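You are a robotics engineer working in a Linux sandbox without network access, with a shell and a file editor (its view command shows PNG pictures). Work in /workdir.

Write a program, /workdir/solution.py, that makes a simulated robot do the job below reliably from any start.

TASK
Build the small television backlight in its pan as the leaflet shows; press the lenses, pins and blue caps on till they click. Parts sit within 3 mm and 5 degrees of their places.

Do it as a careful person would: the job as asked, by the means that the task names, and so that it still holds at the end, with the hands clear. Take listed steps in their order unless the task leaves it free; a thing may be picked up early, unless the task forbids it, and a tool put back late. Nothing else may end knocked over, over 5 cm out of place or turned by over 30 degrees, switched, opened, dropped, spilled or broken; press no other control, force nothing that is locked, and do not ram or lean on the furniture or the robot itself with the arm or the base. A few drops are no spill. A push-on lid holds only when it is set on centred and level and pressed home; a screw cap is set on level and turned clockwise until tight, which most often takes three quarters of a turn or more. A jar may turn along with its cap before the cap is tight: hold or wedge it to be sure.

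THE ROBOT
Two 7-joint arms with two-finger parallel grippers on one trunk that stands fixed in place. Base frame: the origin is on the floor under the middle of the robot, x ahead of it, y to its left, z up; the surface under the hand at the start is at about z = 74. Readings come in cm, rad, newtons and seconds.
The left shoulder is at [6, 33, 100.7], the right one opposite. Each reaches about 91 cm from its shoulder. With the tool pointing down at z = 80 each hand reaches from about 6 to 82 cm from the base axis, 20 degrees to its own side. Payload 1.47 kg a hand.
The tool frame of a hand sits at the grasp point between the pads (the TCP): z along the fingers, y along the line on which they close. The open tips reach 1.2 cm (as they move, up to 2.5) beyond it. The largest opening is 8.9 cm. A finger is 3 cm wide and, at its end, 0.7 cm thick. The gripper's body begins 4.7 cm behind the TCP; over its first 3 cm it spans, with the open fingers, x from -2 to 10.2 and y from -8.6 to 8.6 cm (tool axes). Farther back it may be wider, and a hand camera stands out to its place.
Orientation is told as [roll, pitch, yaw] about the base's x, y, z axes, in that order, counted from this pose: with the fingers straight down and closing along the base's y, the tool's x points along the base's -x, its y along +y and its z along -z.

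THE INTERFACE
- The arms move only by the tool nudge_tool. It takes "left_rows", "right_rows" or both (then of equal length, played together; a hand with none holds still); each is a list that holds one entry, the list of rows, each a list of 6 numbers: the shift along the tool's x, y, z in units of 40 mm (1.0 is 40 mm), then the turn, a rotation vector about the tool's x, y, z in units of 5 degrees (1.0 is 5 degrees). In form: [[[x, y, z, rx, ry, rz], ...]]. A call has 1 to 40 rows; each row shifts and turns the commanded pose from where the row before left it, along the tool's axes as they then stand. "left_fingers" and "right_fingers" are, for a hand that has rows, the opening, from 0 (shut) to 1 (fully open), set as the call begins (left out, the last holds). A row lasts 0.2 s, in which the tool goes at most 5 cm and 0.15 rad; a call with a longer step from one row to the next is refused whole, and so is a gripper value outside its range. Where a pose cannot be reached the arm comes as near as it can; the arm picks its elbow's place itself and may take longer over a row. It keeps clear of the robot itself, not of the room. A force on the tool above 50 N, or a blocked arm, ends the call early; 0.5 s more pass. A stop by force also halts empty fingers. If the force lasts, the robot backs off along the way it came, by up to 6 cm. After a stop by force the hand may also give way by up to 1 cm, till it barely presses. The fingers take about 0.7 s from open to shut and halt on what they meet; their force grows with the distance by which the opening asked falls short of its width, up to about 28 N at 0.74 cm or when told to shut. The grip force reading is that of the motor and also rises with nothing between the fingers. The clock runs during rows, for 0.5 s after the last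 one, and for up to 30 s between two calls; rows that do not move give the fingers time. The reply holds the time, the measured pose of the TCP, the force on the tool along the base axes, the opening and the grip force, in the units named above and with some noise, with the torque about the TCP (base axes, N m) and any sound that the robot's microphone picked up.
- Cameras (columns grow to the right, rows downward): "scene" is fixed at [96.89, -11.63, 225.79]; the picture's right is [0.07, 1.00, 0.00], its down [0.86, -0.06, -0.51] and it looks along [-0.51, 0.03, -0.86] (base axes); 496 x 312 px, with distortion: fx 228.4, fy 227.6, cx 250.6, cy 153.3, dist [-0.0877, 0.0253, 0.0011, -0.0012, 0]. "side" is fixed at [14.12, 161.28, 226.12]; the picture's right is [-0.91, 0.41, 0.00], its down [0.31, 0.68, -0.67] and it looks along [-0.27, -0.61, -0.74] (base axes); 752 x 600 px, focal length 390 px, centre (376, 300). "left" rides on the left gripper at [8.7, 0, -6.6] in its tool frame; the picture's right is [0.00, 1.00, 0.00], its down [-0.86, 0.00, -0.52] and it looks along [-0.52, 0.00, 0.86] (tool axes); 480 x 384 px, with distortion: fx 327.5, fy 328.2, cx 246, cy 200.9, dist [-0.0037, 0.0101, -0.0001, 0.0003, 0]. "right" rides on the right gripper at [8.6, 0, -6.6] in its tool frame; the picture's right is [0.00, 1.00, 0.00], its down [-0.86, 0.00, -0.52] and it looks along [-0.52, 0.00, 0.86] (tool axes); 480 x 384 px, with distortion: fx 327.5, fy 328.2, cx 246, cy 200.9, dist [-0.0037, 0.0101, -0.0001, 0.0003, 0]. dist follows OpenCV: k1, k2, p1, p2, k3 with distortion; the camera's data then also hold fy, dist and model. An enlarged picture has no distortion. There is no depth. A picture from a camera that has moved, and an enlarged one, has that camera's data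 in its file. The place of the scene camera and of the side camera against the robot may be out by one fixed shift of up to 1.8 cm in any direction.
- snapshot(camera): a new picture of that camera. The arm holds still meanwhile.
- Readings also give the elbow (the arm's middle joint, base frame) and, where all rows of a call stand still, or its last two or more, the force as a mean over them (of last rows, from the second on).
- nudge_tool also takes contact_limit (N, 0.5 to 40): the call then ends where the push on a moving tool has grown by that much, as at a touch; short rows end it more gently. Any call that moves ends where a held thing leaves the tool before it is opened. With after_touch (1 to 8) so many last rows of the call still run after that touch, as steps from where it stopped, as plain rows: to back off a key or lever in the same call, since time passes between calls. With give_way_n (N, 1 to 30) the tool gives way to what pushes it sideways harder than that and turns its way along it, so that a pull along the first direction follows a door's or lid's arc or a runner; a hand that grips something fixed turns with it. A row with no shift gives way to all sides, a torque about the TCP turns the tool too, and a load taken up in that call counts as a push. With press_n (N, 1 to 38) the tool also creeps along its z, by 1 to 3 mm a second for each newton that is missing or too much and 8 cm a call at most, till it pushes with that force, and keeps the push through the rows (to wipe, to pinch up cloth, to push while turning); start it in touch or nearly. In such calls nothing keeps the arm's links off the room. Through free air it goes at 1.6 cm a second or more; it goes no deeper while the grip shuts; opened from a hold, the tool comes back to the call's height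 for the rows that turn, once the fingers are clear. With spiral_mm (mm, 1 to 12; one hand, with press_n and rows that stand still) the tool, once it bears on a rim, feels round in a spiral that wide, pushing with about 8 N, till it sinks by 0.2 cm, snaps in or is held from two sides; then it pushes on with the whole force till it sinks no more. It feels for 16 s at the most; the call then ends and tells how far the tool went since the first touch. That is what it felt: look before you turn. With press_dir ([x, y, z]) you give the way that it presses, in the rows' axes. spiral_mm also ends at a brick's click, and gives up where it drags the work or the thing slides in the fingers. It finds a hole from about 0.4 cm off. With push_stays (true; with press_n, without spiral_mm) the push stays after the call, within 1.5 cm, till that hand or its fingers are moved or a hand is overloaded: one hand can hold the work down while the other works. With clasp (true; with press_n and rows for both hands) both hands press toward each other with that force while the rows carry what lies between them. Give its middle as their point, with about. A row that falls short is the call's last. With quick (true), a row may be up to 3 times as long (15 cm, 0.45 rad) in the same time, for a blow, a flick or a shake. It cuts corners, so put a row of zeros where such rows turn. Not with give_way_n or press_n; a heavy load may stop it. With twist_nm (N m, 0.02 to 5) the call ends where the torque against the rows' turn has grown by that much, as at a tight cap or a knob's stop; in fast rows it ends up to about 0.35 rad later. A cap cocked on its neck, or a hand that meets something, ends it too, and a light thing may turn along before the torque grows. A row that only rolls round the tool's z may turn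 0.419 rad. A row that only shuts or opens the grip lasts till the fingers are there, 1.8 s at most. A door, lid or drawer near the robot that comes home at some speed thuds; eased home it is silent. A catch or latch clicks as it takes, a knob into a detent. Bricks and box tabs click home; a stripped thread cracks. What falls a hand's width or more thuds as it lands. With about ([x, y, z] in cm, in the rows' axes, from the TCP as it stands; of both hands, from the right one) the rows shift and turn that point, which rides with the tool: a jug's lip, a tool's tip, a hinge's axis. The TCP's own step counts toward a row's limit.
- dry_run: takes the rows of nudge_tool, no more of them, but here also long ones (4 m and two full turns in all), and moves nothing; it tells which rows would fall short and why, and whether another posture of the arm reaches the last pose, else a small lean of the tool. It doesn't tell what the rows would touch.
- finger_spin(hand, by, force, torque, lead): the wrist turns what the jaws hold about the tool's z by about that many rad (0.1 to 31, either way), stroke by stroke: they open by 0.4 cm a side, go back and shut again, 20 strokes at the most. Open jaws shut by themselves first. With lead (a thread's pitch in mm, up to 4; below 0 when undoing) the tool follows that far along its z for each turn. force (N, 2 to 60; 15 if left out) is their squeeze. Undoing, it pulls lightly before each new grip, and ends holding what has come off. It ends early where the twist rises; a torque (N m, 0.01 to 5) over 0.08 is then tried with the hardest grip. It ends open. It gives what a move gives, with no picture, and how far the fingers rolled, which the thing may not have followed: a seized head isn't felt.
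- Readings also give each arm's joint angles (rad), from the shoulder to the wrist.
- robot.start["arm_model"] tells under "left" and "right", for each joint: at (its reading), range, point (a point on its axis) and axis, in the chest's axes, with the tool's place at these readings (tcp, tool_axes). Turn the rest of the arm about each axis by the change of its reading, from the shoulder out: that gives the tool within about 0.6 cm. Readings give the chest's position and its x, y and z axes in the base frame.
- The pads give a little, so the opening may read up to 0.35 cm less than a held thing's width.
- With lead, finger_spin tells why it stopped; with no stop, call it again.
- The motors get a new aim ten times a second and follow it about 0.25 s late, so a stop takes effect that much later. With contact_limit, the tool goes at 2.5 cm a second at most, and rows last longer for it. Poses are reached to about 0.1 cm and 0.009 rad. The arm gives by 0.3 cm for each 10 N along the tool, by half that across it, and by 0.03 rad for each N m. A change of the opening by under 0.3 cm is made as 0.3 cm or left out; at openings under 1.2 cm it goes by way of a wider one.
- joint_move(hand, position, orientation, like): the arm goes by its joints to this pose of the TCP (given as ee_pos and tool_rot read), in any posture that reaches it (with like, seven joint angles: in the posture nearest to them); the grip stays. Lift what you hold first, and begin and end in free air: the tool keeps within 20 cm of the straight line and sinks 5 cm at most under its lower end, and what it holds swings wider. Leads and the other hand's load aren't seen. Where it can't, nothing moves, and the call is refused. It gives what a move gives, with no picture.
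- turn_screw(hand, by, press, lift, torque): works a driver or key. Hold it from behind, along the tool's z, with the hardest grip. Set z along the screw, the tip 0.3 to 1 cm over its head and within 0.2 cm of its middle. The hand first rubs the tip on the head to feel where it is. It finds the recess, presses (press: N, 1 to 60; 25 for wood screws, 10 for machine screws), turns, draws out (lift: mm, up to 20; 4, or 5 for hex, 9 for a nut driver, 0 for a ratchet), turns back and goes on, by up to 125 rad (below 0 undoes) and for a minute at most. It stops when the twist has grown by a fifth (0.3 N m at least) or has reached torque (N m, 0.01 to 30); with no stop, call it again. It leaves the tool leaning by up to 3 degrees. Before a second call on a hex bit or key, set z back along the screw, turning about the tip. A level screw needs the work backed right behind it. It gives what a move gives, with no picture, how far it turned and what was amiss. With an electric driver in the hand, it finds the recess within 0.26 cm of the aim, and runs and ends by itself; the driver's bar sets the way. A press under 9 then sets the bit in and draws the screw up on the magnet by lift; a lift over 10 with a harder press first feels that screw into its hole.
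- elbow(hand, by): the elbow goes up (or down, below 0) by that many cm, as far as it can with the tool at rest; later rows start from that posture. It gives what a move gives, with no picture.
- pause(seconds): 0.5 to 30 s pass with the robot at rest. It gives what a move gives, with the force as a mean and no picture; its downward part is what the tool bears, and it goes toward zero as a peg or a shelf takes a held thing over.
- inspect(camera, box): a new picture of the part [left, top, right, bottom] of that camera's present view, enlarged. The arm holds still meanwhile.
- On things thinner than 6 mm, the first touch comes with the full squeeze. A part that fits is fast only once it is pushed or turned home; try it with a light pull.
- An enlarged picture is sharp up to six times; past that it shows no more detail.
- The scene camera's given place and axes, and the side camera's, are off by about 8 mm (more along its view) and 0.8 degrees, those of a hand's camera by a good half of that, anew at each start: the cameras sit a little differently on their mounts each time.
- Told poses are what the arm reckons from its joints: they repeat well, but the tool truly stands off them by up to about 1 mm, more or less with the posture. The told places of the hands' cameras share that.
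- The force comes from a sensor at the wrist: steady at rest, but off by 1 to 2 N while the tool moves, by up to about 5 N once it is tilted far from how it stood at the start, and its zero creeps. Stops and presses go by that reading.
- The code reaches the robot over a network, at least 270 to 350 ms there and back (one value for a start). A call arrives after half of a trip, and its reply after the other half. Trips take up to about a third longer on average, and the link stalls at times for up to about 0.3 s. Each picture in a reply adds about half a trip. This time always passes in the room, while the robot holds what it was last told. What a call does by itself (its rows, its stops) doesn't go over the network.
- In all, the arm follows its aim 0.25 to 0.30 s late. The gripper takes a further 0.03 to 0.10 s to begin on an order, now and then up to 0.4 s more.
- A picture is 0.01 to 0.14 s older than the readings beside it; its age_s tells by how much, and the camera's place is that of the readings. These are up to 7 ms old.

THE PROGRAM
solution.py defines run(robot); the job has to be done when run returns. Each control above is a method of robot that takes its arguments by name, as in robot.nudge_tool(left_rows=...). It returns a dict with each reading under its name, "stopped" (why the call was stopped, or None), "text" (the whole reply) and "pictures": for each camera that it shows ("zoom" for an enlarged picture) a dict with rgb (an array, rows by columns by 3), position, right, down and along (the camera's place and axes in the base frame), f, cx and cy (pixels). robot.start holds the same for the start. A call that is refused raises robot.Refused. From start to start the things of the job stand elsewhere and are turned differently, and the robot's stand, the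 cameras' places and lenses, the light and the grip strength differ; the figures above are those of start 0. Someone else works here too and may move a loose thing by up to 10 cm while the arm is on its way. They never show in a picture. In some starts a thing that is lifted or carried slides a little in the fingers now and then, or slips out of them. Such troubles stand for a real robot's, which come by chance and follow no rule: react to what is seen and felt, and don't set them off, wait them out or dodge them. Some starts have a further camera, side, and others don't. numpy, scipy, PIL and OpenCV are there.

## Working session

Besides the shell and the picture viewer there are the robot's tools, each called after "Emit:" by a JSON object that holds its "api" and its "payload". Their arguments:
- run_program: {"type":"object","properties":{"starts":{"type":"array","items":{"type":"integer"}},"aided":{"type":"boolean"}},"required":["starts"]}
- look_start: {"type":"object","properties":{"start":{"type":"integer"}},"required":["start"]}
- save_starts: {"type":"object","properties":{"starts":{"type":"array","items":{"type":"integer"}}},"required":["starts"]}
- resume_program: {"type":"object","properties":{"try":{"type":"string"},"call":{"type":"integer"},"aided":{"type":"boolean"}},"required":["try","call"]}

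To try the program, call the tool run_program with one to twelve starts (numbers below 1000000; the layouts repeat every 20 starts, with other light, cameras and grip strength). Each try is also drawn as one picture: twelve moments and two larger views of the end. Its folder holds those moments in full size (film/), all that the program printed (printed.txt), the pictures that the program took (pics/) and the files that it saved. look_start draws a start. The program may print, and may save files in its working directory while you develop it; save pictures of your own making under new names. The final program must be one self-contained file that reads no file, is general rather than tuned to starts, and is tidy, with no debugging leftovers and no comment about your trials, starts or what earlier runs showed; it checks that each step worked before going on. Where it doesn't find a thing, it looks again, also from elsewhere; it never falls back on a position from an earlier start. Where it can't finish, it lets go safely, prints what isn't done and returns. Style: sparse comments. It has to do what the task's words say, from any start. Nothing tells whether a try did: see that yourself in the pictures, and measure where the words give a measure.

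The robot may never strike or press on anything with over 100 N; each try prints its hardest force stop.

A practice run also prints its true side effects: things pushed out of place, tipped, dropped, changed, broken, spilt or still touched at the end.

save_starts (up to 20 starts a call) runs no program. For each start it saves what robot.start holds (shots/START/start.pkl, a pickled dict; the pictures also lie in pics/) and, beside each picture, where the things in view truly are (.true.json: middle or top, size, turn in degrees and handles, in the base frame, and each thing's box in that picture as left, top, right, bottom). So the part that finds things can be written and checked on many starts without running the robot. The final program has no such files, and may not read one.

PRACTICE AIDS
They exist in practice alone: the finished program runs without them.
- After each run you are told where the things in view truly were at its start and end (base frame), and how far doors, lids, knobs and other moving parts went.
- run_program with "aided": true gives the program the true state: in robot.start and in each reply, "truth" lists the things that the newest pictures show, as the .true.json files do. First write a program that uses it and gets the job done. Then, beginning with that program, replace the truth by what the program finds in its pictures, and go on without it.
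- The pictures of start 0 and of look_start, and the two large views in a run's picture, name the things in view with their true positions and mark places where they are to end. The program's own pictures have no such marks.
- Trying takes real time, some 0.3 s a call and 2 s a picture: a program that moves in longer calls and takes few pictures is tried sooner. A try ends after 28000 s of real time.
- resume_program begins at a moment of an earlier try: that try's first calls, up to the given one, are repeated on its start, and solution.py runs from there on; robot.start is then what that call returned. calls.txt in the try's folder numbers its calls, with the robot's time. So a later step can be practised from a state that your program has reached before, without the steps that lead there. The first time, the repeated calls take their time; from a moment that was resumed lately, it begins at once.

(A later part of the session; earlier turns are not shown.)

View /workdir/pics/all_scene.png

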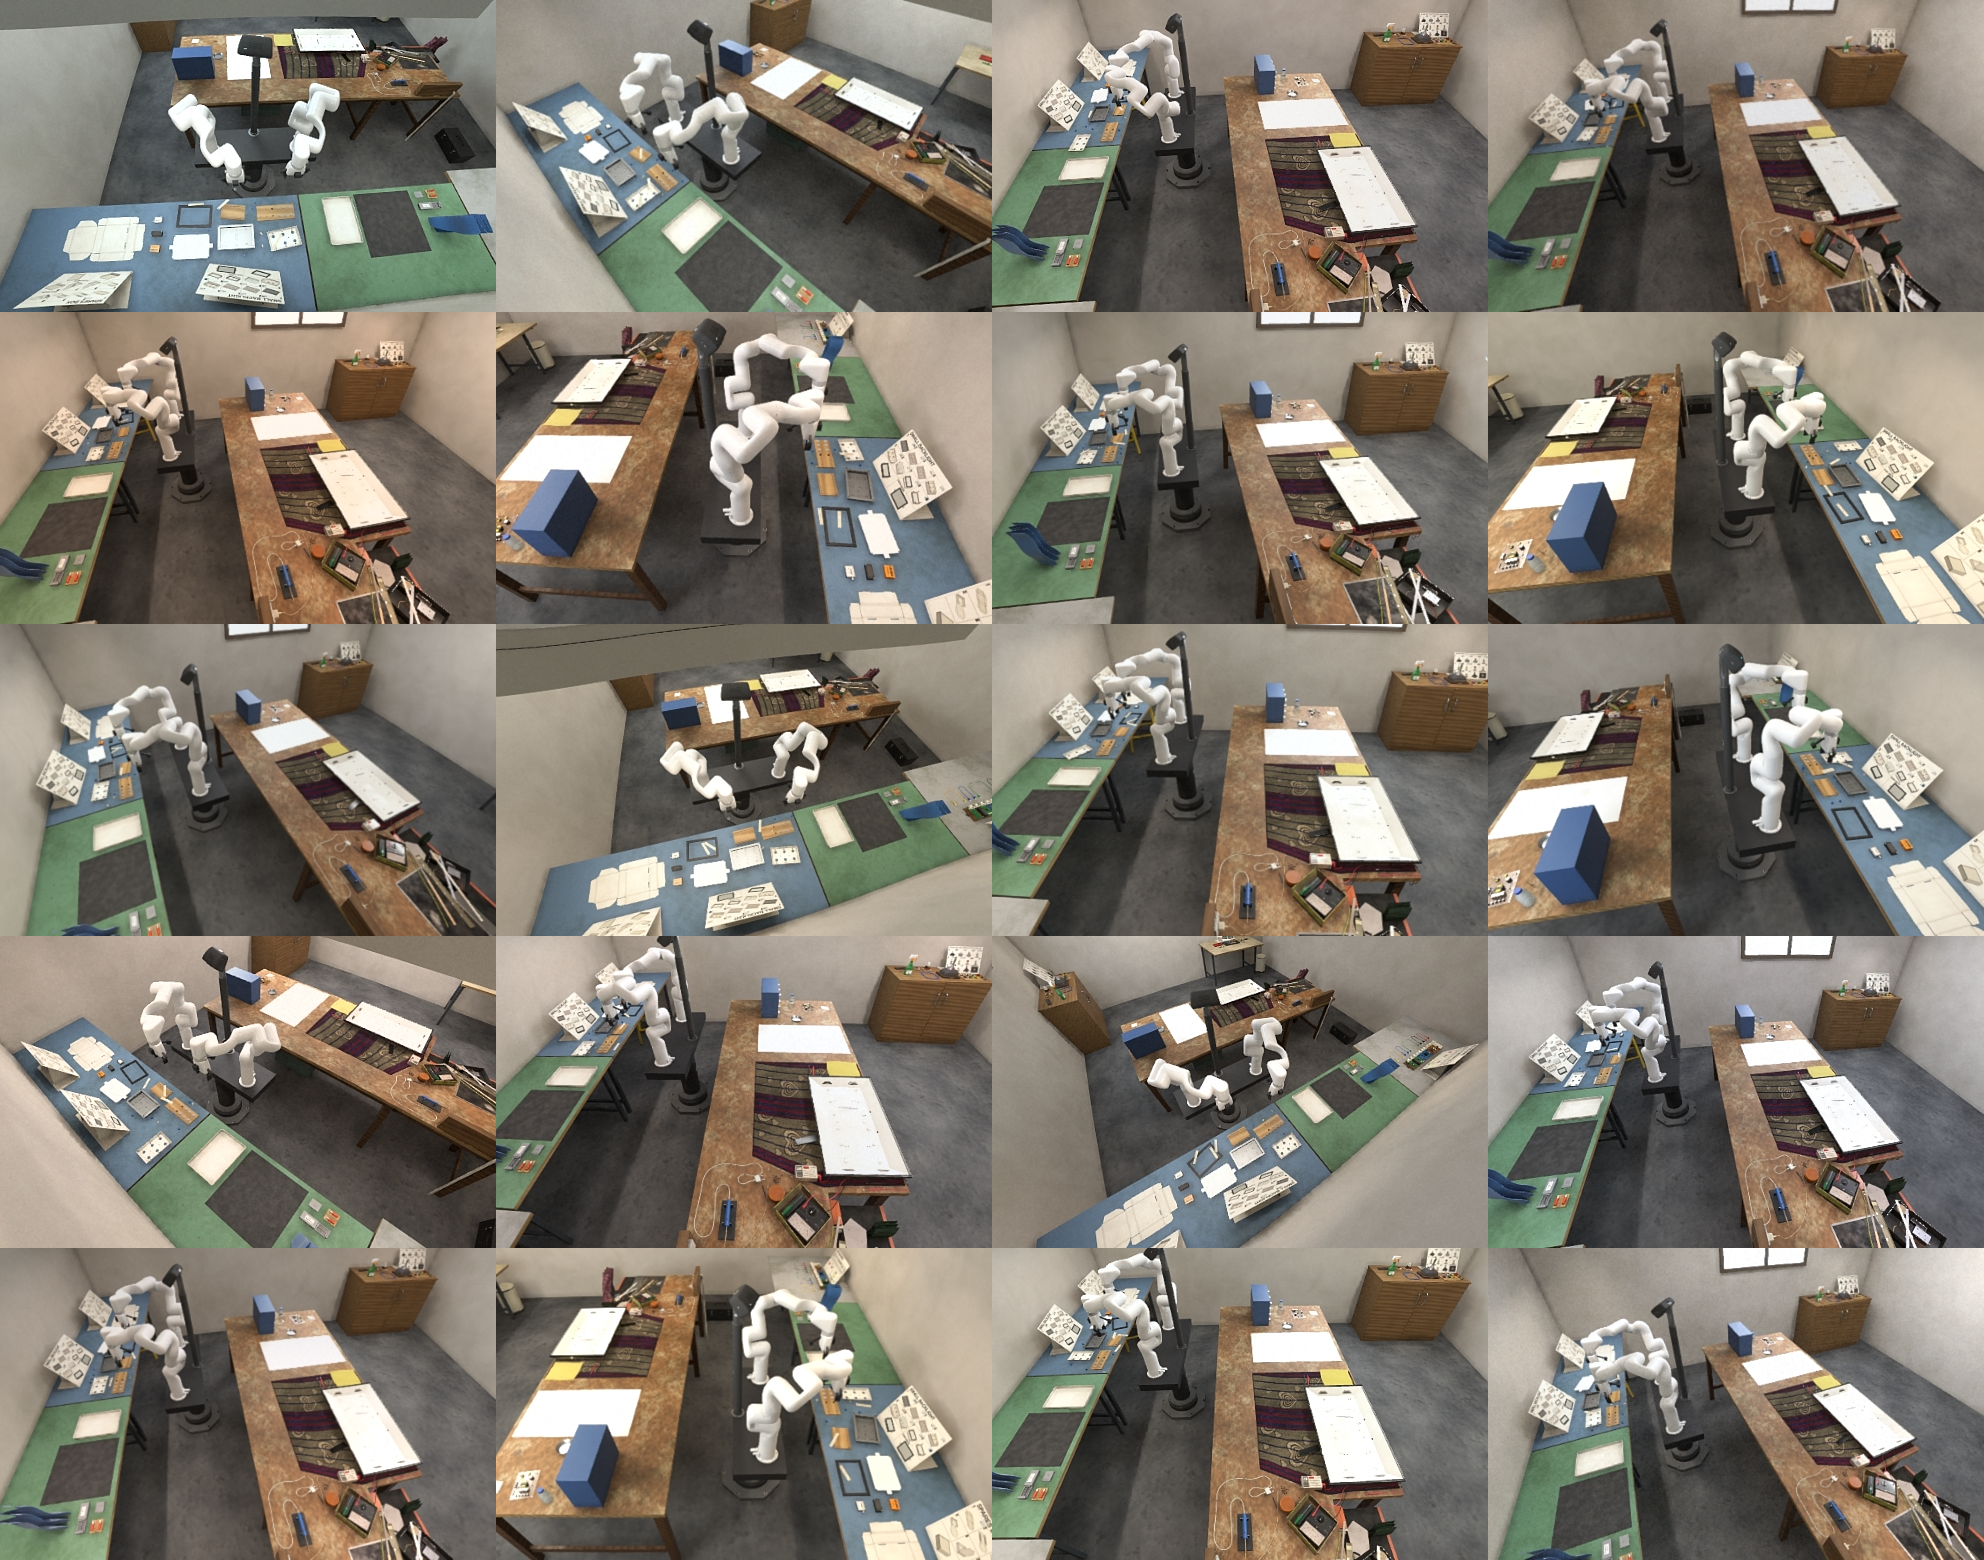

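```bash
cd /workdir; sed -n 80,300p alltruth.txt; cat > solution.py <<'EOF'
import numpy as np, pickle
from scipy.spatial.transform import Rotation as Rot
R0=np.diag([-1.,1,-1])
def rot_of(rpy): return Rot.from_euler('xyz',rpy).as_matrix()@R0
def run(robot):
    st=[robot.start]
    def go(h,p,rpy):
        r=st[0]
        p0=np.array(r[h+'_ee_pos']); Ra=rot_of(r[h+'_tool_rot']); Rb=rot_of(rpy)
        p=np.array(p,float)
        rv=Rot.from_matrix(Ra.T@Rb).as_rotvec()
        n=int(max(1,np.ceil(np.linalg.norm(p-p0)/3),np.ceil(np.linalg.norm(rv)/0.1)))
        rows=[];R=Ra
        for i in range(n):
            rows.append(list(R.T@(p-p0)/n/4)+list(np.degrees(rv/n)/5))
            R=R@Rot.from_rotvec(rv/n).as_matrix()
        st[0]=robot.nudge_tool(**{h+'_rows':[rows]})
        print(st[0]['text']); print(list(st[0]['pictures']))
    go('right',[68,-17,100],[0,-0.4,0])
    r=robot.snapshot(camera='right'); print(r['text'])
    for b in ([60,0,420,288],[80,0,260,144],[220,0,400,144],[80,110,260,254],[220,110,400,254]):
        r=robot.inspect(camera='right',box=b); print(r['text'],{k:v for k,v in r['pictures']['zoom'].items() if k!='rgb'},r['pictures']['zoom']['rgb'].shape)
    go('right',[66,-17,92],[0,0.52,0])
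    robot.snapshot(camera='right')
    robot.inspect(camera='right',box=[60,0,420,288])
    go('left',[66,13,92],[0,0.52,0])
    robot.snapshot(camera='left')
    go('right',[66,-44,92],[0,0.52,0])
    robot.snapshot(camera='right')
EOF
```

```text
   black panel frame [57.0, -59.2, 74.4] -75.0 0 [74.0, 74.9]
   support pin [67.1, -13.0, 74.5] -114.0 106 [73.4, 75.6]
   support pin [64.7, -12.0, 74.5] 168.0 106 [73.3, 75.8]
   blue push cap [47.8, -7.8, 74.6] -58.0 0 [74.0, 75.2]
   lenses [[53.6, 9.5, 75.8], [53.6, 5.5, 75.8], [53.6, 1.5, 75.8], [58.6, 9.5, 75.8], [58.6, 5.5, 75.8], [58.6, 1.5, 75.8]]
== 7
   small backlight pan [68.7, -27.8, 76.3] -89.0 0 [74.0, 78.7]
   short light strip [70.4, -10.3, 74.2] -63.0 0 [74.0, 74.3]
   short light strip [52.3, -39.1, 75.0] 3.0 1 [74.8, 75.2]
   short light strip [54.3, -55.2, 74.2] 10.0 0 [74.0, 74.3]
   small white reflector [88.1, 5.5, 74.9] -179.0 0 [74.0, 75.7]
   small diffuser [74.3, -57.7, 76.1] -97.0 0 [76.0, 76.2]
   black panel frame [55.5, -53.2, 74.4] -86.0 0 [74.0, 74.9]
   support pin [46.8, -14.4, 74.5] 65.0 106 [73.5, 75.5]
   support pin [70.3, 2.4, 74.5] 157.0 106 [73.4, 75.6]
   blue push cap [50.1, -8.2, 74.6] 134.0 0 [74.0, 75.2]
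   lenses [[53.6, 9.5, 75.8], [53.6, 5.5, 75.8], [53.6, 1.5, 75.8], [58.6, 9.5, 75.8], [58.6, 5.5, 75.8], [58.6, 1.5, 75.8]]
== 8
   small backlight pan [74.8, -23.0, 76.3] -89.0 0 [74.0, 78.7]
   short light strip [63.1, -17.3, 75.4] 171.0 27 [74.8, 75.9]
   short light strip [67.0, -53.2, 74.7] -45.0 6 [74.0, 75.4]
   small white reflector [80.4, 0.7, 74.9] -97.0 0 [74.0, 75.7]
   small diffuser [83.7, -53.1, 76.1] -84.0 0 [76.0, 76.2]
   black panel frame [64.2, -53.4, 74.4] -84.0 0 [74.0, 74.9]
   support pin [75.6, 18.7, 74.5] -178.0 106 [73.4, 75.6]
   support pin [70.5, 12.0, 74.5] -78.0 106 [73.4, 75.6]
   blue push cap [52.5, -9.4, 74.6] 132.0 0 [74.0, 75.2]
   blue push cap [84.6, -15.8, 74.6] 5.0 0 [74.0, 75.2]
   lenses [[58.6, 14.5, 75.8], [58.6, 10.5, 75.8], [58.6, 6.5, 75.8], [63.6, 14.5, 75.8], [63.6, 10.5, 75.8], [63.6, 6.5, 75.8]]
== 9
   small backlight pan [69.6, -13.2, 76.3] -92.0 0 [74.0, 78.7]
   short light strip [50.0, 2.5, 74.8] -108.0 7 [74.0, 75.6]
   short light strip [56.7, -40.8, 74.2] 111.0 5 [74.0, 74.5]
   short light strip [55.6, -37.2, 74.2] 136.0 0 [74.0, 74.3]
   small white reflector [75.8, 13.8, 74.9] -101.0 0 [74.0, 75.7]
   small diffuser [74.7, -40.1, 76.1] -95.0 0 [76.0, 76.2]
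   black panel frame [56.4, -43.2, 74.5] -95.0 0 [74.0, 75.1]
   support pin [66.7, -0.2, 74.5] -88.0 106 [73.4, 75.6]
   support pin [56.4, 10.4, 75.3] -88.0 106 [74.2, 76.4]
   blue push cap [81.2, -3.8, 74.6] 101.0 0 [74.0, 75.2]
   lenses [[53.6, 24.5, 75.8], [53.6, 20.5, 75.8], [53.6, 16.5, 75.8], [58.6, 24.5, 75.8], [58.6, 20.5, 75.8], [58.6, 16.5, 75.8]]
== 10
   small backlight pan [73.0, -12.3, 76.3] -86.0 0 [74.0, 78.7]
   short light strip [51.9, -33.3, 74.7] 122.0 6 [74.0, 75.4]
   short light strip [49.6, -24.9, 74.8] -109.0 17 [74.0, 75.7]
   short light strip [59.5, -44.0, 75.1] 171.0 0 [74.9, 75.2]
   small white reflector [77.9, 24.5, 74.9] -130.0 0 [74.0, 75.7]
   small diffuser [77.5, -40.9, 76.1] -89.0 0 [76.0, 76.2]
   black panel frame [54.2, -37.2, 74.4] -92.0 0 [74.0, 74.9]
   support pin [76.7, 5.0, 74.5] 87.0 106 [73.4, 75.6]
   support pin [50.6, 13.3, 74.5] -52.0 106 [73.4, 75.6]
   blue push cap [67.3, 6.4, 74.6] -123.0 0 [74.0, 75.2]
   lenses [[54.6, 25.4, 75.8], [55.0, 21.5, 75.8], [55.4, 17.5, 75.8], [59.6, 25.9, 75.8], [60.0, 22.0, 75.8], [60.4, 18.0, 75.8]]
== 11
   small backlight pan [66.1, -11.5, 76.3] -91.0 0 [74.0, 78.7]
   short light strip [58.6, 4.1, 74.8] -75.0 11 [74.0, 75.6]
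   short light strip [73.7, 8.4, 75.2] 48.0 15 [74.0, 76.4]
   short light strip [58.6, 5.5, 74.8] -77.0 9 [74.0, 75.6]
   small white reflector [71.2, 17.0, 74.9] -2.0 0 [74.0, 75.7]
   small diffuser [70.2, -40.1, 76.1] -96.0 0 [76.0, 76.2]
   black panel frame [50.0, -41.7, 74.4] -96.0 0 [74.0, 74.9]
   support pin [41.2, 5.1, 74.5] 134.0 106 [73.3, 75.8]
   support pin [81.3, -4.4, 74.5] -63.0 106 [73.3, 75.8]
   blue push cap [42.8, 10.6, 74.6] 11.0 0 [74.0, 75.2]
   lenses [[48.6, 24.5, 75.8], [48.6, 20.5, 75.8], [48.6, 16.5, 75.8], [53.6, 24.5, 75.8], [53.6, 20.5, 75.8], [53.6, 16.5, 75.8]]
== 12
   small backlight pan [70.1, -11.0, 76.3] -90.0 0 [74.0, 78.7]
   short light strip [56.4, -26.4, 74.2] 118.0 0 [74.0, 74.3]
   short light strip [57.2, -0.2, 75.4] -166.0 5 [74.8, 76.1]
   short light strip [52.6, -8.1, 75.5] -42.0 8 [74.8, 76.2]
   small white reflector [86.1, 22.2, 74.9] 177.0 0 [74.0, 75.7]
   small diffuser [76.2, -38.3, 76.1] -86.0 0 [76.0, 76.2]
   black panel frame [55.6, -44.6, 74.4] 81.0 0 [74.0, 74.9]
   support pin [72.6, 9.0, 74.5] -83.0 106 [73.4, 75.6]
   support pin [46.9, 16.2, 74.5] -162.0 106 [73.4, 75.6]
   blue push cap [47.6, 13.2, 74.6] -52.0 0 [74.0, 75.2]
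   lenses [[53.6, 24.5, 75.8], [53.6, 20.5, 75.8], [53.6, 16.5, 75.8], [58.6, 24.5, 75.8], [58.6, 20.5, 75.8], [58.6, 16.5, 75.8]]
== 13
   small backlight pan [74.8, -17.6, 76.3] -93.0 0 [74.0, 78.7]
   short light strip [52.2, 12.9, 74.2] -179.0 0 [74.0, 74.3]
   short light strip [59.8, -19.1, 75.0] 176.0 0 [74.8, 75.1]
   short light strip [63.9, -40.0, 75.1] -132.0 0 [74.9, 75.2]
   small white reflector [78.7, 17.4, 74.9] -91.0 0 [74.0, 75.7]
   small diffuser [80.2, -45.3, 76.1] -94.0 0 [76.0, 76.2]
   black panel frame [61.9, -50.5, 74.4] 90.0 0 [74.0, 74.9]
   support pin [72.3, 22.2, 74.5] 33.0 106 [73.4, 75.6]
   support pin [69.3, 15.5, 74.5] 110.0 106 [73.4, 75.6]
   blue push cap [63.4, -27.3, 74.6] -155.0 0 [74.0, 75.2]
   lenses [[58.6, 19.5, 75.8], [58.6, 15.5, 75.8], [58.6, 11.5, 75.8], [63.6, 19.5, 75.8], [63.6, 15.5, 75.8], [63.6, 11.5, 75.8]]
== 14
   small backlight pan [69.1, -17.8, 76.3] -92.0 0 [74.0, 78.7]
   short light strip [55.4, -38.8, 74.6] -85.0 5 [74.0, 75.2]
   short light strip [51.6, -34.9, 74.8] 66.0 10 [74.0, 75.6]
   short light strip [51.3, -51.8, 75.1] 52.0 0 [74.9, 75.2]
   small white reflector [80.5, 11.0, 74.9] 90.0 0 [74.0, 75.7]
   small diffuser [74.6, -44.5, 76.1] -90.0 0 [76.0, 76.2]
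   black panel frame [56.5, -46.8, 74.4] -76.0 0 [74.0, 74.9]
   support pin [50.3, 19.3, 74.5] -42.0 106 [73.3, 75.7]
   support pin [53.4, 8.3, 74.5] 176.0 106 [73.3, 75.8]
   blue push cap [53.1, -1.4, 74.6] 3.0 180 [74.0, 75.2]
   lenses [[57.4, 18.9, 75.8], [57.6, 14.9, 75.8], [57.7, 10.9, 75.8], [62.4, 19.1, 75.8], [62.5, 15.1, 75.8], [62.7, 11.1, 75.8]]
== 15
   small backlight pan [65.1, -6.0, 76.3] -90.0 0 [74.0, 78.7]
   short light strip [57.7, 27.2, 74.6] -174.0 21 [74.0, 75.2]
   short light strip [45.1, -11.5, 75.4] -164.0 17 [74.6, 76.1]
   short light strip [55.6, -27.5, 74.2] -76.0 0 [74.0, 74.3]
   small white reflector [75.1, 23.5, 74.9] -92.0 0 [74.0, 75.7]
   small diffuser [75.7, -35.5, 76.1] -80.0 0 [76.0, 76.2]
   black panel frame [55.1, -32.1, 74.4] 90.0 0 [74.0, 74.9]
   support pin [69.4, 10.3, 74.5] 72.0 106 [73.4, 75.6]
   support pin [45.9, 6.4, 74.5] 10.0 106 [73.4, 75.6]
   blue push cap [73.2, 11.0, 74.6] 165.0 0 [74.0, 75.2]
   lenses [[49.2, 30.9, 75.8], [49.2, 26.9, 75.8], [49.3, 22.9, 75.8], [54.2, 31.0, 75.8], [54.2, 27.0, 75.8], [54.3, 23.0, 75.8]]
== 16
   small backlight pan [69.2, -16.4, 76.3] -87.0 0 [74.0, 78.7]
   short light strip [64.2, 7.2, 74.2] -1.0 0 [74.0, 74.3]
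   short light strip [72.5, 6.7, 74.6] -97.0 3 [74.1, 75.0]
   short light strip [48.8, -25.4, 74.2] 22.0 0 [74.0, 74.3]
   small white reflector [72.6, 10.5, 74.9] -90.0 0 [74.0, 75.7]
   small diffuser [75.4, -45.2, 76.1] -100.0 0 [76.0, 76.2]
   black panel frame [56.6, -43.5, 74.4] -90.0 0 [74.0, 74.9]
   support pin [48.0, 5.4, 74.5] -15.0 106 [73.4, 75.6]
   support pin [46.6, -6.9, 74.5] -162.0 106 [73.3, 75.8]
   blue push cap [81.9, 4.6, 74.6] 92.0 0 [74.0, 75.2]
   lenses [[53.6, 19.5, 75.8], [53.6, 15.5, 75.8], [53.6, 11.5, 75.8], [58.6, 19.5, 75.8], [58.6, 15.5, 75.8], [58.6, 11.5, 75.8]]
== 17
   small backlight pan [68.6, -16.5, 76.3] -100.0 0 [74.0, 78.7]
   short light strip [46.9, -24.5, 75.6] 140.0 25 [74.0, 77.2]
   short light strip [73.9, 5.6, 74.2] -102.0 0 [74.0, 74.3]
   short light strip [48.5, -46.7, 74.2] 17.0 0 [74.0, 74.3]
   small white reflector [70.8, 15.5, 74.9] -4.0 0 [74.0, 75.7]
   small diffuser [69.4, -48.4, 76.1] -92.0 0 [76.0, 76.2]
   black panel frame [51.7, -49.8, 74.4] -92.0 0 [74.0, 74.9]
   support pin [65.6, 9.1, 74.5] 107.0 106 [73.4, 75.6]
   support pin [43.2, 10.7, 74.5] 105.0 106 [73.4, 75.6]
   blue push cap [55.2, 24.5, 74.6] -71.0 0 [74.0, 75.2]
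   lenses [[48.6, 19.5, 75.8], [48.6, 15.5, 75.8], [48.6, 11.5, 75.8], [53.6, 19.5, 75.8], [53.6, 15.5, 75.8], [53.6, 11.5, 75.8]]
== 18
   small backlight pan [69.7, -11.9, 76.3] -91.0 0 [74.0, 78.7]
   short light strip [47.9, -21.8, 74.2] 79.0 0 [74.0, 74.3]
   short light strip [54.9, -20.0, 75.5] -172.0 37 [74.8, 76.1]
   short light strip [46.4, -1.7, 74.2] 170.0 0 [74.0, 74.3]
   small white reflector [75.0, 9.1, 74.9] -2.0 0 [74.0, 75.7]
   small diffuser [75.1, -42.5, 76.1] -96.0 0 [76.0, 76.2]
   black panel frame [57.1, -43.3, 74.4] 108.0 0 [74.0, 74.9]
   support pin [54.2, 4.2, 75.3] 24.0 106 [74.2, 76.4]
   support pin [47.7, 30.7, 74.5] 113.0 106 [73.3, 75.8]
   blue push cap [47.8, 7.6, 74.6] -28.0 0 [74.0, 75.2]
   lenses [[53.6, 24.5, 75.8], [53.6, 20.5, 75.8], [53.6, 16.5, 75.8], [58.6, 24.5, 75.8], [58.6, 20.5, 75.8], [58.6, 16.5, 75.8]]
== 19
   small backlight pan [68.3, -26.9, 76.3] 86.0 0 [74.0, 78.7]
   short light strip [45.3, -56.5, 75.1] -173.0 0 [74.9, 75.2]
   short light strip [68.5, -10.2, 75.3] 63.0 12 [74.1, 76.6]
   short light strip [50.5, -53.1, 74.7] -80.0 6 [74.0, 75.4]
   small white reflector [65.7, -2.5, 74.9] -88.0 0 [74.0, 75.8]
   small diffuser [75.4, -57.3, 76.1] -108.0 0 [76.0, 76.2]
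   black panel frame [53.1, -57.4, 74.4] -81.0 0 [74.0, 74.9]
   support pin [52.0, -15.1, 74.5] 166.0 106 [73.4, 75.6]
   blue push cap [48.6, -10.5, 75.4] -44.0 0 [74.8, 76.0]
   blue push cap [66.7, 10.9, 74.6] 135.0 0 [74.0, 75.2]
   lenses [[48.6, 9.5, 75.8], [48.6, 5.5, 75.8], [48.6, 1.5, 75.8], [53.6, 9.5, 75.8], [53.6, 5.5, 75.8], [53.6, 1.5, 75.8]]
```

Emit:
{"api": "run_program", "payload": {"starts": [0], "aided": true}}

```text
start 0: the program ran to its end; ended at 15 s after 14 calls; force stops 0; side effects: none; picture: runs/002_start0/film.png
truly, at the start (base frame, cm): small backlight pan middle [70.3, -17.2, 76.3], turned -91.0 degrees; short light strip middle [48.6, -25.0, 75.7], turned 49.0 degrees; short light strip middle [47.3, -43.3, 74.8], turned 4.0 degrees; short light strip middle [74.6, 8.6, 74.3], turned 54.0 degrees; small white reflector middle [73.3, 12.9, 74.9], turned -82.0 degrees; small diffuser middle [74.6, -45.0, 76.1], turned -91.0 degrees; black panel frame middle [55.2, -44.0, 74.4], turned -93.0 degrees; round lens middle [53.6, 19.5, 75.8], turned -90.0 degrees; round lens middle [53.6, 15.5, 75.8], turned -90.0 degrees; round lens middle [53.6, 11.5, 75.8], turned -90.0 degrees; round lens middle [58.6, 19.5, 75.8], turned -90.0 degrees; round lens middle [58.6, 15.5, 75.8], turned -90.0 degrees; round lens middle [58.6, 11.5, 75.8], turned -90.0 degrees; support pin middle [76.8, -1.2, 74.5], turned -139.0 degrees; support pin middle [69.2, -1.2, 74.5], turned 14.0 degrees; blue push cap middle [52.4, -5.8, 74.6], turned -142.0 degrees
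truly, at the end (base frame, cm): small backlight pan middle [70.3, -17.2, 76.3], turned -91.0 degrees; short light strip middle [48.6, -25.0, 75.7], turned 49.0 degrees; short light strip middle [74.6, 8.6, 74.3], turned 54.0 degrees; small white reflector middle [73.3, 12.9, 74.9], turned -82.0 degrees; small diffuser middle [74.6, -45.0, 76.1], turned -91.0 degrees; black panel frame middle [55.2, -44.0, 74.4], turned -93.0 degrees; round lens middle [53.6, 19.5, 75.8], turned -90.0 degrees; round lens middle [53.6, 15.5, 75.8], turned -90.0 degrees; round lens middle [53.6, 11.5, 75.8], turned -90.0 degrees; round lens middle [58.6, 19.5, 75.8], turned -90.0 degrees; round lens middle [58.6, 15.5, 75.8], turned -90.0 degrees; round lens middle [58.6, 11.5, 75.8], turned -90.0 degrees; support pin middle [69.2, -1.2, 74.5], turned 14.0 degrees; blue push cap middle [52.4, -5.8, 74.6], turned -142.0 degrees; blue push cap middle [48.1, -3.4, 74.6], turned -14.0 degrees; blue push cap middle [64.8, -35.0, 74.6], turned -176.0 degrees
0
left_joint angles: [0.675, -0.305, -0.265, 2.189, -0.08, 1.248, -2.695]
left_elbow: [3.79, 36.51, 130.21]
right_ee_pos: [66.34, -17.0, 94.04]
right_tool_rot: [-0.003, 0.289, -0.003]
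right_force: [0.0, 0.3, 0.7]
right_ft_torque: [-0.04, -0.02, 0.02]
right_grip_width: 8.87
right_grasp_force: 0.1
right_joint angles: [0.311, 1.124, -0.428, 0.368, 0.431, 1.963, -2.967]
right_elbow: [33.8, -26.39, 109.0]
right hand out of reach, approached as far as the arm can: row 8 (row 8: the arm is stretched; short by 0.4 cm and 0.052 rad)
right joints allow a turn about the tool's z of: [6.109, -0.175]
chest position: [0.02, -0.0, 100.68]
chest axes: [[1.0, 0.0, 0.0], [0.0, 1.0, 0.0], [0.0, 0.0, 1.0]]
[]
time: 12.1
left_ee_pos: [62.07, 14.02, 93.54]
left_tool_rot: [0.002, 0.436, 0.003]
left_force: [0.3, 0.8, -0.2]
left_ft_torque: [-0.12, 0.07, 0.05]
left_grip_width: 8.87
left_grasp_force: 0.0
left_joint angles: [0.311, 1.094, -0.175, 0.429, 0.267, 2.047, -2.869]
left_elbow: [33.3, 25.2, 109.5]
left hand out of reach, approached as far as the arm can: row 8 (row 8: the arm is stretched; short by 1.4 cm and 0.035 rad)
right_ee_pos: [66.34, -16.95, 94.01]
right_tool_rot: [-0.003, 0.289, -0.003]
right_force: [0.0, 0.0, 0.2]
right_ft_torque: [-0.01, -0.01, 0.02]
right_grip_width: 8.87
right_grasp_force: 0.0
right_joint angles: [0.319, 1.112, -0.438, 0.398, 0.436, 1.951, -2.974]
right_elbow: [33.59, -26.2, 109.4]
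left joints allow a turn about the tool's z of: [0.175, -5.934]
chest position: [0.02, -0.0, 100.68]
chest axes: [[1.0, 0.0, 0.0], [0.0, 1.0, 0.0], [0.0, 0.0, 1.0]]
[]
time: 14.6
left_ee_pos: [62.06, 13.95, 93.57]
left_tool_rot: [0.002, 0.436, 0.003]
left_force: [0.1, 0.5, -0.2]
left_ft_torque: [-0.07, 0.02, 0.02]
left_grip_width: 8.87
left_grasp_force: 0.1
left_joint angles: [0.309, 1.105, -0.168, 0.408, 0.264, 2.056, -2.866]
left_elbow: [33.39, 25.18, 109.21]
right_ee_pos: [65.98, -27.83, 93.15]
right_tool_rot: [0.003, 0.377, 0.002]
right_force: [-0.1, 0.3, 0.2]
right_ft_torque: [-0.03, -0.03, 0.03]
right_grip_width: 8.87
right_grasp_force: 0.0
right_joint angles: [0.087, 1.159, -0.099, 0.311, 0.119, 2.051, -3.077]
right_elbow: [34.88, -30.99, 107.71]
right hand out of reach, approached as far as the arm can: row 5 (row 5: joint 7 at its end (1 is at the shoulder); short by 2.7 cm and 0.035 rad)
right joints allow a turn about the tool's z of: [6.283, 0.0]
chest position: [0.02, -0.0, 100.68]
chest axes: [[1.0, -0.0001, 0.0], [0.0001, 1.0, 0.0], [0.0, 0.0, 1.0]]
[]
```

```bash
cd /workdir; ls -R runs/002_start0; cat runs/002_start0/calls.txt; head -c 3000 runs/002_start0/printed.txt
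```

```text
runs/002_start0:
calls.txt
film
film.png
pics
printed.txt
solution.py

runs/002_start0/film:
00_0s.png
01_0s.png
02_6s.png
03_6s.png
04_6s.png
05_6s.png
06_12s.png
07_12s.png
08_12s.png
09_12s.png
10_15s.png
11_15s.png

runs/002_start0/pics:
000_left.json
000_left.png
000_right.json
000_right.png
000_scene.json
000_scene.png
000_side.json
000_side.png
002_right.json
002_right.png
003_zoom.json
003_zoom.png
004_zoom.json
004_zoom.png
005_zoom.json
005_zoom.png
006_zoom.json
006_zoom.png
007_zoom.json
007_zoom.png
010_right.json
010_right.png
011_zoom.json
011_zoom.png
014_left.json
014_left.png
016_right.json
016_right.png
1 2.7 s nudge_tool
2 3.0 s snapshot
3 3.5 s inspect
4 4.0 s inspect
5 4.5 s inspect
6 5.0 s inspect
7 5.5 s inspect
8 8.3 s nudge_tool
9 8.7 s snapshot
10 9.2 s inspect
11 12.1 s nudge_tool
12 12.4 s snapshot
13 14.6 s nudge_tool
14 15.1 s snapshot
time: 2.7
left_ee_pos: [42.37, 18.62, 101.96]
left_tool_rot: [-0.004, 0.002, 0.0]
left_force: [0.2, -0.1, 0.0]
left_ft_torque: [0.02, 0.05, -0.01]
left_grip_width: 8.87
left_grasp_force: 0.0
left_joint angles: [0.675, -0.305, -0.265, 2.189, -0.08, 1.248, -2.695]
left_elbow: [3.81, 36.62, 130.21]
right_ee_pos: [68.04, -17.08, 99.97]
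right_tool_rot: [0.004, -0.401, -0.002]
right_force: [-0.4, -0.3, -0.3]
right_ft_torque: [0.05, -0.08, 0.0]
right_grip_width: 8.87
right_grasp_force: 0.1
right_joint angles: [0.974, 0.393, -0.808, 1.712, 0.265, 0.768, -3.035]
right_elbow: [17.31, -23.1, 126.4]
right joints allow a turn about the tool's z of: [6.283, -0.175]
chest position: [0.02, -0.0, 100.68]
chest axes: [[1.0, 0.0, 0.0], [0.0, 1.0, 0.0], [0.0, 0.0, 1.0]]
[]
taken
1.33 times; it has an f, cx and cy of its own {'position': array([ 57.45, -17.02, 102.7 ]), 'right': array([-0.0018,  1.    ,  0.0035]), 'down': array([ 0.5849, -0.0018,  0.8111]), 'along': array([ 0.8111,  0.0034, -0.5849]), 'f': 436.7, 'cx': 248.0, 'cy': 266.7, 'age_s': 0.073} (384, 480, 3)
2.67 times; it has an f, cx and cy of its own {'position': array([ 57.45, -17.02, 102.7 ]), 'right': array([-0.0017,  1.    ,  0.0036]), 'down': array([ 0.5849, -0.0019,  0.8111]), 'along': array([ 0.8111,  0.0034, -0.5848]), 'f': 873.0, 'cx': 442.5, 'cy': 533.3, 'age_s': 0.075} (384, 480, 3)
2.67 times; it has an f, cx and cy of its own {'position': array([ 57.45, -17.02, 102.7 ]), 'right': array([-0.0018,  1.    ,  0.0035]), 'down': array([ 0.5848, -0.0018,  0.8111]), 'along': array([ 0.8111,  0.0034, -0.5848]), 'f': 873.4, 'cx': 69.3, 'cy': 533.5, 'age_s': 0.086} (384, 480, 3)
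2.67 times; it has an f, cx and cy of its own {'position': array([ 57.45, -17.02, 102.7 ]), 'right': array([-0.0017,  1.    ,  0.0035]), 'down': array([ 0.5849, -0.0018,  0.8111]), 'along': array([ 0.8111,  0.0034, -0.5849]), 'f': 873.0, 'cx': 442.5, 'cy': 242.1, 'age_s': 0.1} (384, 480, 3)
2.67 times; it has an f, cx and cy of its own {'position': array([ 57.45, -17.02, 102.7 ]), 'right': array([-0.0017,  1.    ,  0.0035]), 'down': array([ 0.5849, -0.0018,  0.8111]), 'along': array([ 0.8111,  0.0034, -0.5849]), 'f': 873.4, 'cx': 69.3, 'cy': 242.1, 'age_s': 0.075} (384, 480, 3)
time: 8.3
left_ee_pos: [42.38, 18.61, 101.96]
left_tool_rot: [-0.004, 0.002, 0.0]
left_force: [0.2, -0.3, 0.0]
left_ft_torque: [0.05, 0.03, -0.01]
left_grip_width: 8.87
left_grasp_force: 0.0
left_joint angles: [0.675, -0.305, -0.265, 2.189, -0.08, 1.248, -2.695]
left_elbow: [3.79, 36.51, 130.21]
right_ee_pos: [66.34, -17.0, 94.04]
right_tool_rot: [-0.003, 0.289, -0.003]
right_force: [0.0, 0.3, 0.7]
right_ft_torque: [-0.04, -0.02, 0.02]
right_grip_width: 8.87
right_grasp_force: 0.1
right_joint angles: [0.311, 1.124, -0.428, 0.368, 0.431, 1.963, -2.967]
right_elbow: [33.8, -26.39, 109.0]
right hand out of reach, approached as far as the arm can: row 8 (row 8: the arm is stretched; short by 0.4 cm and 0.052 rad)
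right joints allow a turn about the tool's z 
```

View /workdir/runs/002_start0/film.png

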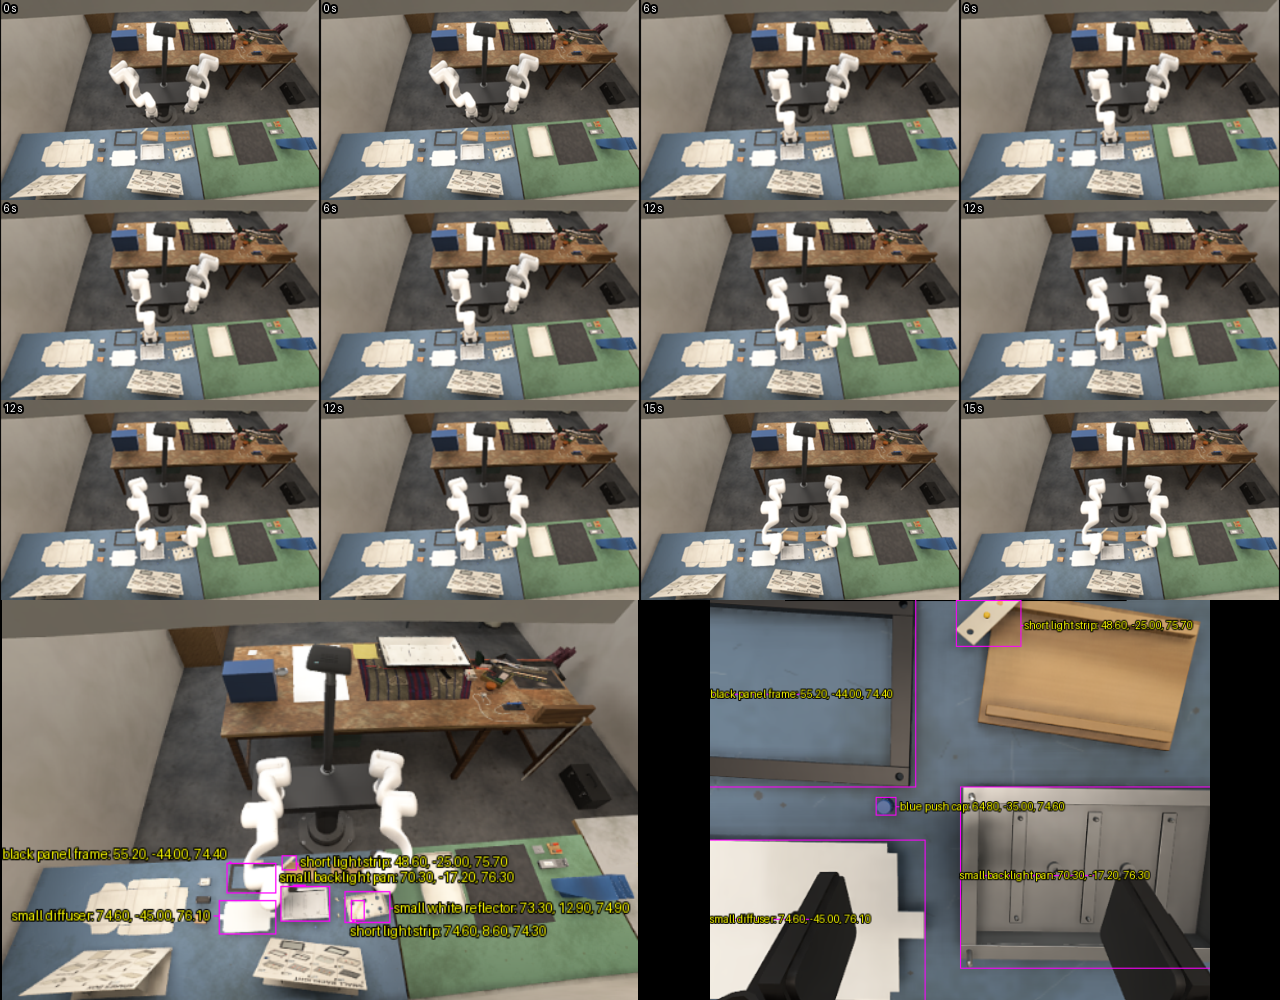

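View /workdir/runs/002_start0/pics/002_right.png

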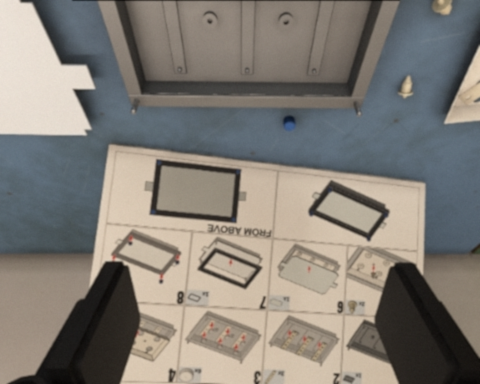

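View /workdir/runs/002_start0/pics/003_zoom.png

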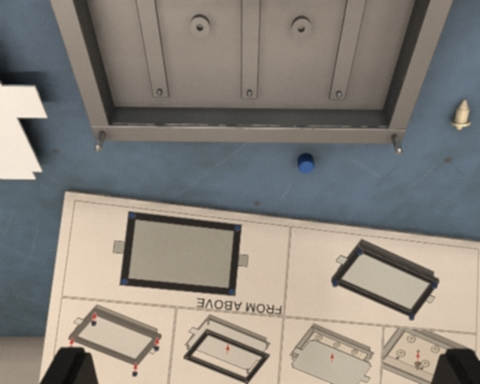

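View /workdir/runs/002_start0/pics/014_left.png

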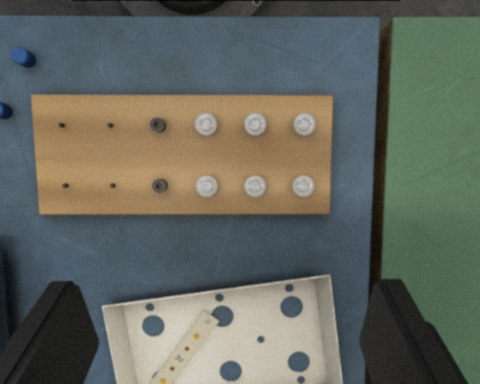

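```bash
cd /workdir; cat > probe_base.py <<'EOF'
import numpy as np, pickle, os
from scipy.spatial.transform import Rotation as Rot
R0=np.diag([-1.,1,-1])
def rot_of(rpy): return Rot.from_euler('xyz',rpy).as_matrix()@R0
class P:
    def __init__(s,robot): s.robot=robot; s.r=robot.start
    def go(s,h,p,rpy,**kw):
        r=s.r
        p0=np.array(r[h+'_ee_pos']); Ra=rot_of(r[h+'_tool_rot']); Rb=rot_of(rpy)
        p=np.array(p,float)
        rv=Rot.from_matrix(Ra.T@Rb).as_rotvec()
        n=int(max(1,np.ceil(np.linalg.norm(p-p0)/3),np.ceil(np.linalg.norm(rv)/0.1)))
        rows=[];R=Ra
        for i in range(n):
            rows.append(list(R.T@(p-p0)/n/4)+list(np.degrees(rv/n)/5))
            R=R@Rot.from_rotvec(rv/n).as_matrix()
        s.r=r=s.robot.nudge_tool(**{h+'_rows':[rows]},**kw)
        print(h,r[h+'_ee_pos'],r[h+'_tool_rot'],r[h+'_joint angles'],r['stopped'],[l for l in r['text'].split('\n') if 'reach' in l])
EOF
cat probe_base.py > solution.py; cat >> solution.py <<'EOF'
def run(robot):
    p=P(robot)
    print(os.getcwd(), os.listdir('.'))
    p.go('right',[66,-20,104],[0,-0.9,0])
    r=robot.snapshot(camera='right')
    for y in (30,130,230):
        for x in (110,230):
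            robot.inspect(camera='right',box=[x,y,x+150,y+120])
    p.go('right',[68,-17,88],[0,0.0,0])
    robot.snapshot(camera='right')
    p.go('right',[72,-17,85],[0,0.0,0])
    robot.snapshot(camera='right')
    print(robot.start['truth'])
EOF
```

```text
(no output)
```

Emit:
{"api": "run_program", "payload": {"starts": [0], "aided": true}}

```text
start 0: the program ran to its end; ended at 11 s after 12 calls; force stops 0; side effects: none; picture: runs/003_start0/film.png
truly, at the start (base frame, cm): small backlight pan middle [70.3, -17.2, 76.3], turned -91.0 degrees; short light strip middle [48.6, -25.0, 75.7], turned 49.0 degrees; short light strip middle [47.3, -43.3, 74.8], turned 4.0 degrees; short light strip middle [74.6, 8.6, 74.3], turned 54.0 degrees; small white reflector middle [73.3, 12.9, 74.9], turned -82.0 degrees; small diffuser middle [74.6, -45.0, 76.1], turned -91.0 degrees; black panel frame middle [55.2, -44.0, 74.4], turned -93.0 degrees; round lens middle [53.6, 19.5, 75.8], turned -90.0 degrees; round lens middle [53.6, 15.5, 75.8], turned -90.0 degrees; round lens middle [53.6, 11.5, 75.8], turned -90.0 degrees; round lens middle [58.6, 19.5, 75.8], turned -90.0 degrees; round lens middle [58.6, 15.5, 75.8], turned -90.0 degrees; round lens middle [58.6, 11.5, 75.8], turned -90.0 degrees; support pin middle [76.8, -1.2, 74.5], turned -139.0 degrees; support pin middle [69.2, -1.2, 74.5], turned 14.0 degrees; blue push cap middle [52.4, -5.8, 74.6], turned -142.0 degrees
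truly, at the end (base frame, cm): small backlight pan middle [70.3, -17.2, 76.3], turned -91.0 degrees; short light strip middle [48.6, -25.0, 75.7], turned 49.0 degrees; short light strip middle [47.3, -43.3, 74.8], turned 4.0 degrees; short light strip middle [74.6, 8.6, 74.3], turned 54.0 degrees; small white reflector middle [73.3, 12.9, 74.9], turned -82.0 degrees; small diffuser middle [74.6, -45.0, 76.1], turned -91.0 degrees; black panel frame middle [55.2, -44.0, 74.4], turned -93.0 degrees; round lens middle [53.6, 19.5, 75.8], turned -90.0 degrees; round lens middle [53.6, 15.5, 75.8], turned -90.0 degrees; round lens middle [53.6, 11.5, 75.8], turned -90.0 degrees; round lens middle [58.6, 19.5, 75.8], turned -90.0 degrees; round lens middle [58.6, 15.5, 75.8], turned -90.0 degrees; round lens middle [58.6, 11.5, 75.8], turned -90.0 degrees; support pin middle [76.8, -1.2, 74.5], turned -139.0 degrees; support pin middle [69.2, -1.2, 74.5], turned 14.0 degrees; blue push cap middle [52.4, -5.8, 74.6], turned -142.0 degrees
03] [-0.001, -0.899, 0.002] [1.157, 0.07, -1.014, 2.152, -0.88, 0.099, -2.129] None []
right [68.05, -16.85, 88.12] [0.004, -0.007, -0.002] [0.553, 0.703, -0.431, 1.351, 0.304, 1.145, -3.051] None []
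right [71.9, -17.06, 84.77] [-0.005, 0.003, -0.002] [0.461, 0.904, -0.389, 1.093, 0.321, 1.206, -3.047] None []
[{'name': 'small backlight pan', 'centre': [70.3, -17.2, 76.3], 'size': [22.6, 14.6, 4.7], 'yaw': -91.0, 'tilt': 0, 'foot_top_z': [74.0, 78.7]}, {'name': 'short light strip', 'centre': [48.6, -25.0, 75.7], 'size': [1.8, 10.2, 0.3], 'yaw': 49.0, 'tilt': 20, 'foot_top_z': [74.0, 77.5]}, {'name': 'short light strip', 'centre': [47.3, -43.3, 74.8], 'size': [1.8, 10.2, 0.3], 'yaw': 4.0, 'tilt': 28, 'foot_top_z': [74.0, 75.6]}, {'name': 'short light strip', 'centre': [74.6, 8.6, 74.3], 'size': [1.8, 10.2, 0.3], 'yaw': 54.0, 'tilt': 0, 'foot_top_z': [74.1, 74.4]}, {'name': 'small white reflector', 'centre': [73.3, 12.9, 74.9], 'size': [19.7, 11.7, 1.8], 'yaw': -82.0, 'tilt': 0, 'foot_top_z': [74.0, 75.7]}, {'name': 'small diffuser', 'centre': [74.6, -45.0, 76.1], 'size': [26.6, 14.2, 0.2], 'yaw': -91.0, 'tilt': 0, 'foot_top_z': [76.0, 76.2]}, {'name': 'black panel frame', 'centre': [55.2, -44.0, 74.4], 'size': [22.8, 14.8, 0.9], 'yaw': -93.0, 'tilt': 0, 'foot_top_z': [74.0, 74.9]}, {'name': 'round lens', 'centre': [53.6, 19.5, 75.8], 'size': [1.8, 1.8, 0.8], 'yaw': -90.0, 'tilt': 0, 'foot_top_z': [75.4, 76.2]}, {'name': 'round lens', 'centre': [53.6, 15.5, 75.8], 'size': [1.8, 1.8, 0.8], 'yaw': -90.0, 'tilt': 0, 'foot_top_z': [75.4, 76.2]}, {'name': 'round lens', 'centre': [53.6, 11.5, 75.8], 'size': [1.8, 1.8, 0.8], 'yaw': -90.0, 'tilt': 0, 'foot_top_z': [75.4, 76.2]}, {'name': 'round lens', 'centre': [58.6, 19.5, 75.8], 'size': [1.8, 1.8, 0.8], 'yaw': -90.0, 'tilt': 0, 'foot_top_z': [75.4, 76.2]}, {'name': 'round lens', 'centre': [58.6, 15.5, 75.8], 'size': [1.8, 1.8, 0.8], 'yaw': -90.0, 'tilt': 0, 'foot_top_z': [75.4, 76.2]}, {'name': 'round lens', 'centre': [58.6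, 11.5, 75.8], 'size': [1.8, 1.8, 0.8], 'yaw': -90.0, 'tilt': 0, 'foot_top_z': [75.4, 76.2]}, {'name': 'support pin', 'centre': [76.8, -1.2, 74.5], 'size': [1.4, 1.4, 2.2], 'yaw': -139.0, 'tilt': 106, 'foot_top_z': [73.4, 75.6]}, {'name': 'support pin', 'centre': [69.2, -1.2, 74.5], 'size': [1.4, 1.4, 2.2], 'yaw': 14.0, 'tilt': 106, 'foot_top_z': [73.4, 75.6]}, {'name': 'blue push cap', 'centre': [52.4, -5.8, 74.6], 'size': [1.3, 1.3, 1.2], 'yaw': -142.0, 'tilt': 0, 'foot_top_z': [74.0, 75.2]}]
```

```bash
cd /workdir; head -c 400 runs/003_start0/printed.txt; ls runs/003_start0/pics; cat > mont.py <<'EOF'
import sys
from PIL import Image, ImageDraw
def mont(files,out,cols=3,scale=1,rot=False,label=True):
    ims=[Image.open(f).convert('RGB') for f in files]
    if rot: ims=[i.rotate(180) for i in ims]
    W=int(max(i.width for i in ims)*scale);H=int(max(i.height for i in ims)*scale)
    rows=(len(ims)+cols-1)//cols
    o=Image.new('RGB',(W*cols,H*rows))
    for k,(i,f) in enumerate(zip(ims,files)):
        i=i.resize((int(i.width*scale),int(i.height*scale)),Image.LANCZOS)
        if label: ImageDraw.Draw(i).text((3,3),'/'.join(f.split('/')[-3::2]),fill=(255,255,0))
        o.paste(i,((k%cols)*W,(k//cols)*H))
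    o.save(out)
if __name__=='__main__':
    a=sys.argv
    mont(a[5:],a[1],int(a[2]),float(a[3]),a[4]=='r')
EOF
python3 mont.py pics/m.png 2 1.3 r $(ls runs/003_start0/pics/*zoom.png | sort -r)
```

```text
/workdir/runs/003_start0 ['.link', 'solution.py', 'printed.txt', 'pics']
right [66.04, -20.11, 104.03] [-0.001, -0.899, 0.002] [1.157, 0.07, -1.014, 2.152, -0.88, 0.099, -2.129] None []
right [68.05, -16.85, 88.12] [0.004, -0.007, -0.002] [0.553, 0.703, -0.431, 1.351, 0.304, 1.145, -3.051] None []
right [71.9, -17.06, 84.77] [-0.005, 0.003, -0.002] [0.461, 0.904, -0.389, 1.093, 0.321, 1.206, -3.04000_left.json
000_left.png
000_right.json
000_right.png
000_scene.json
000_scene.png
000_side.json
000_side.png
002_right.json
002_right.png
003_zoom.json
003_zoom.png
004_zoom.json
004_zoom.png
005_zoom.json
005_zoom.png
006_zoom.json
006_zoom.png
007_zoom.json
007_zoom.png
009_zoom.json
009_zoom.png
011_right.json
011_right.png
014_right.json
014_right.png
```

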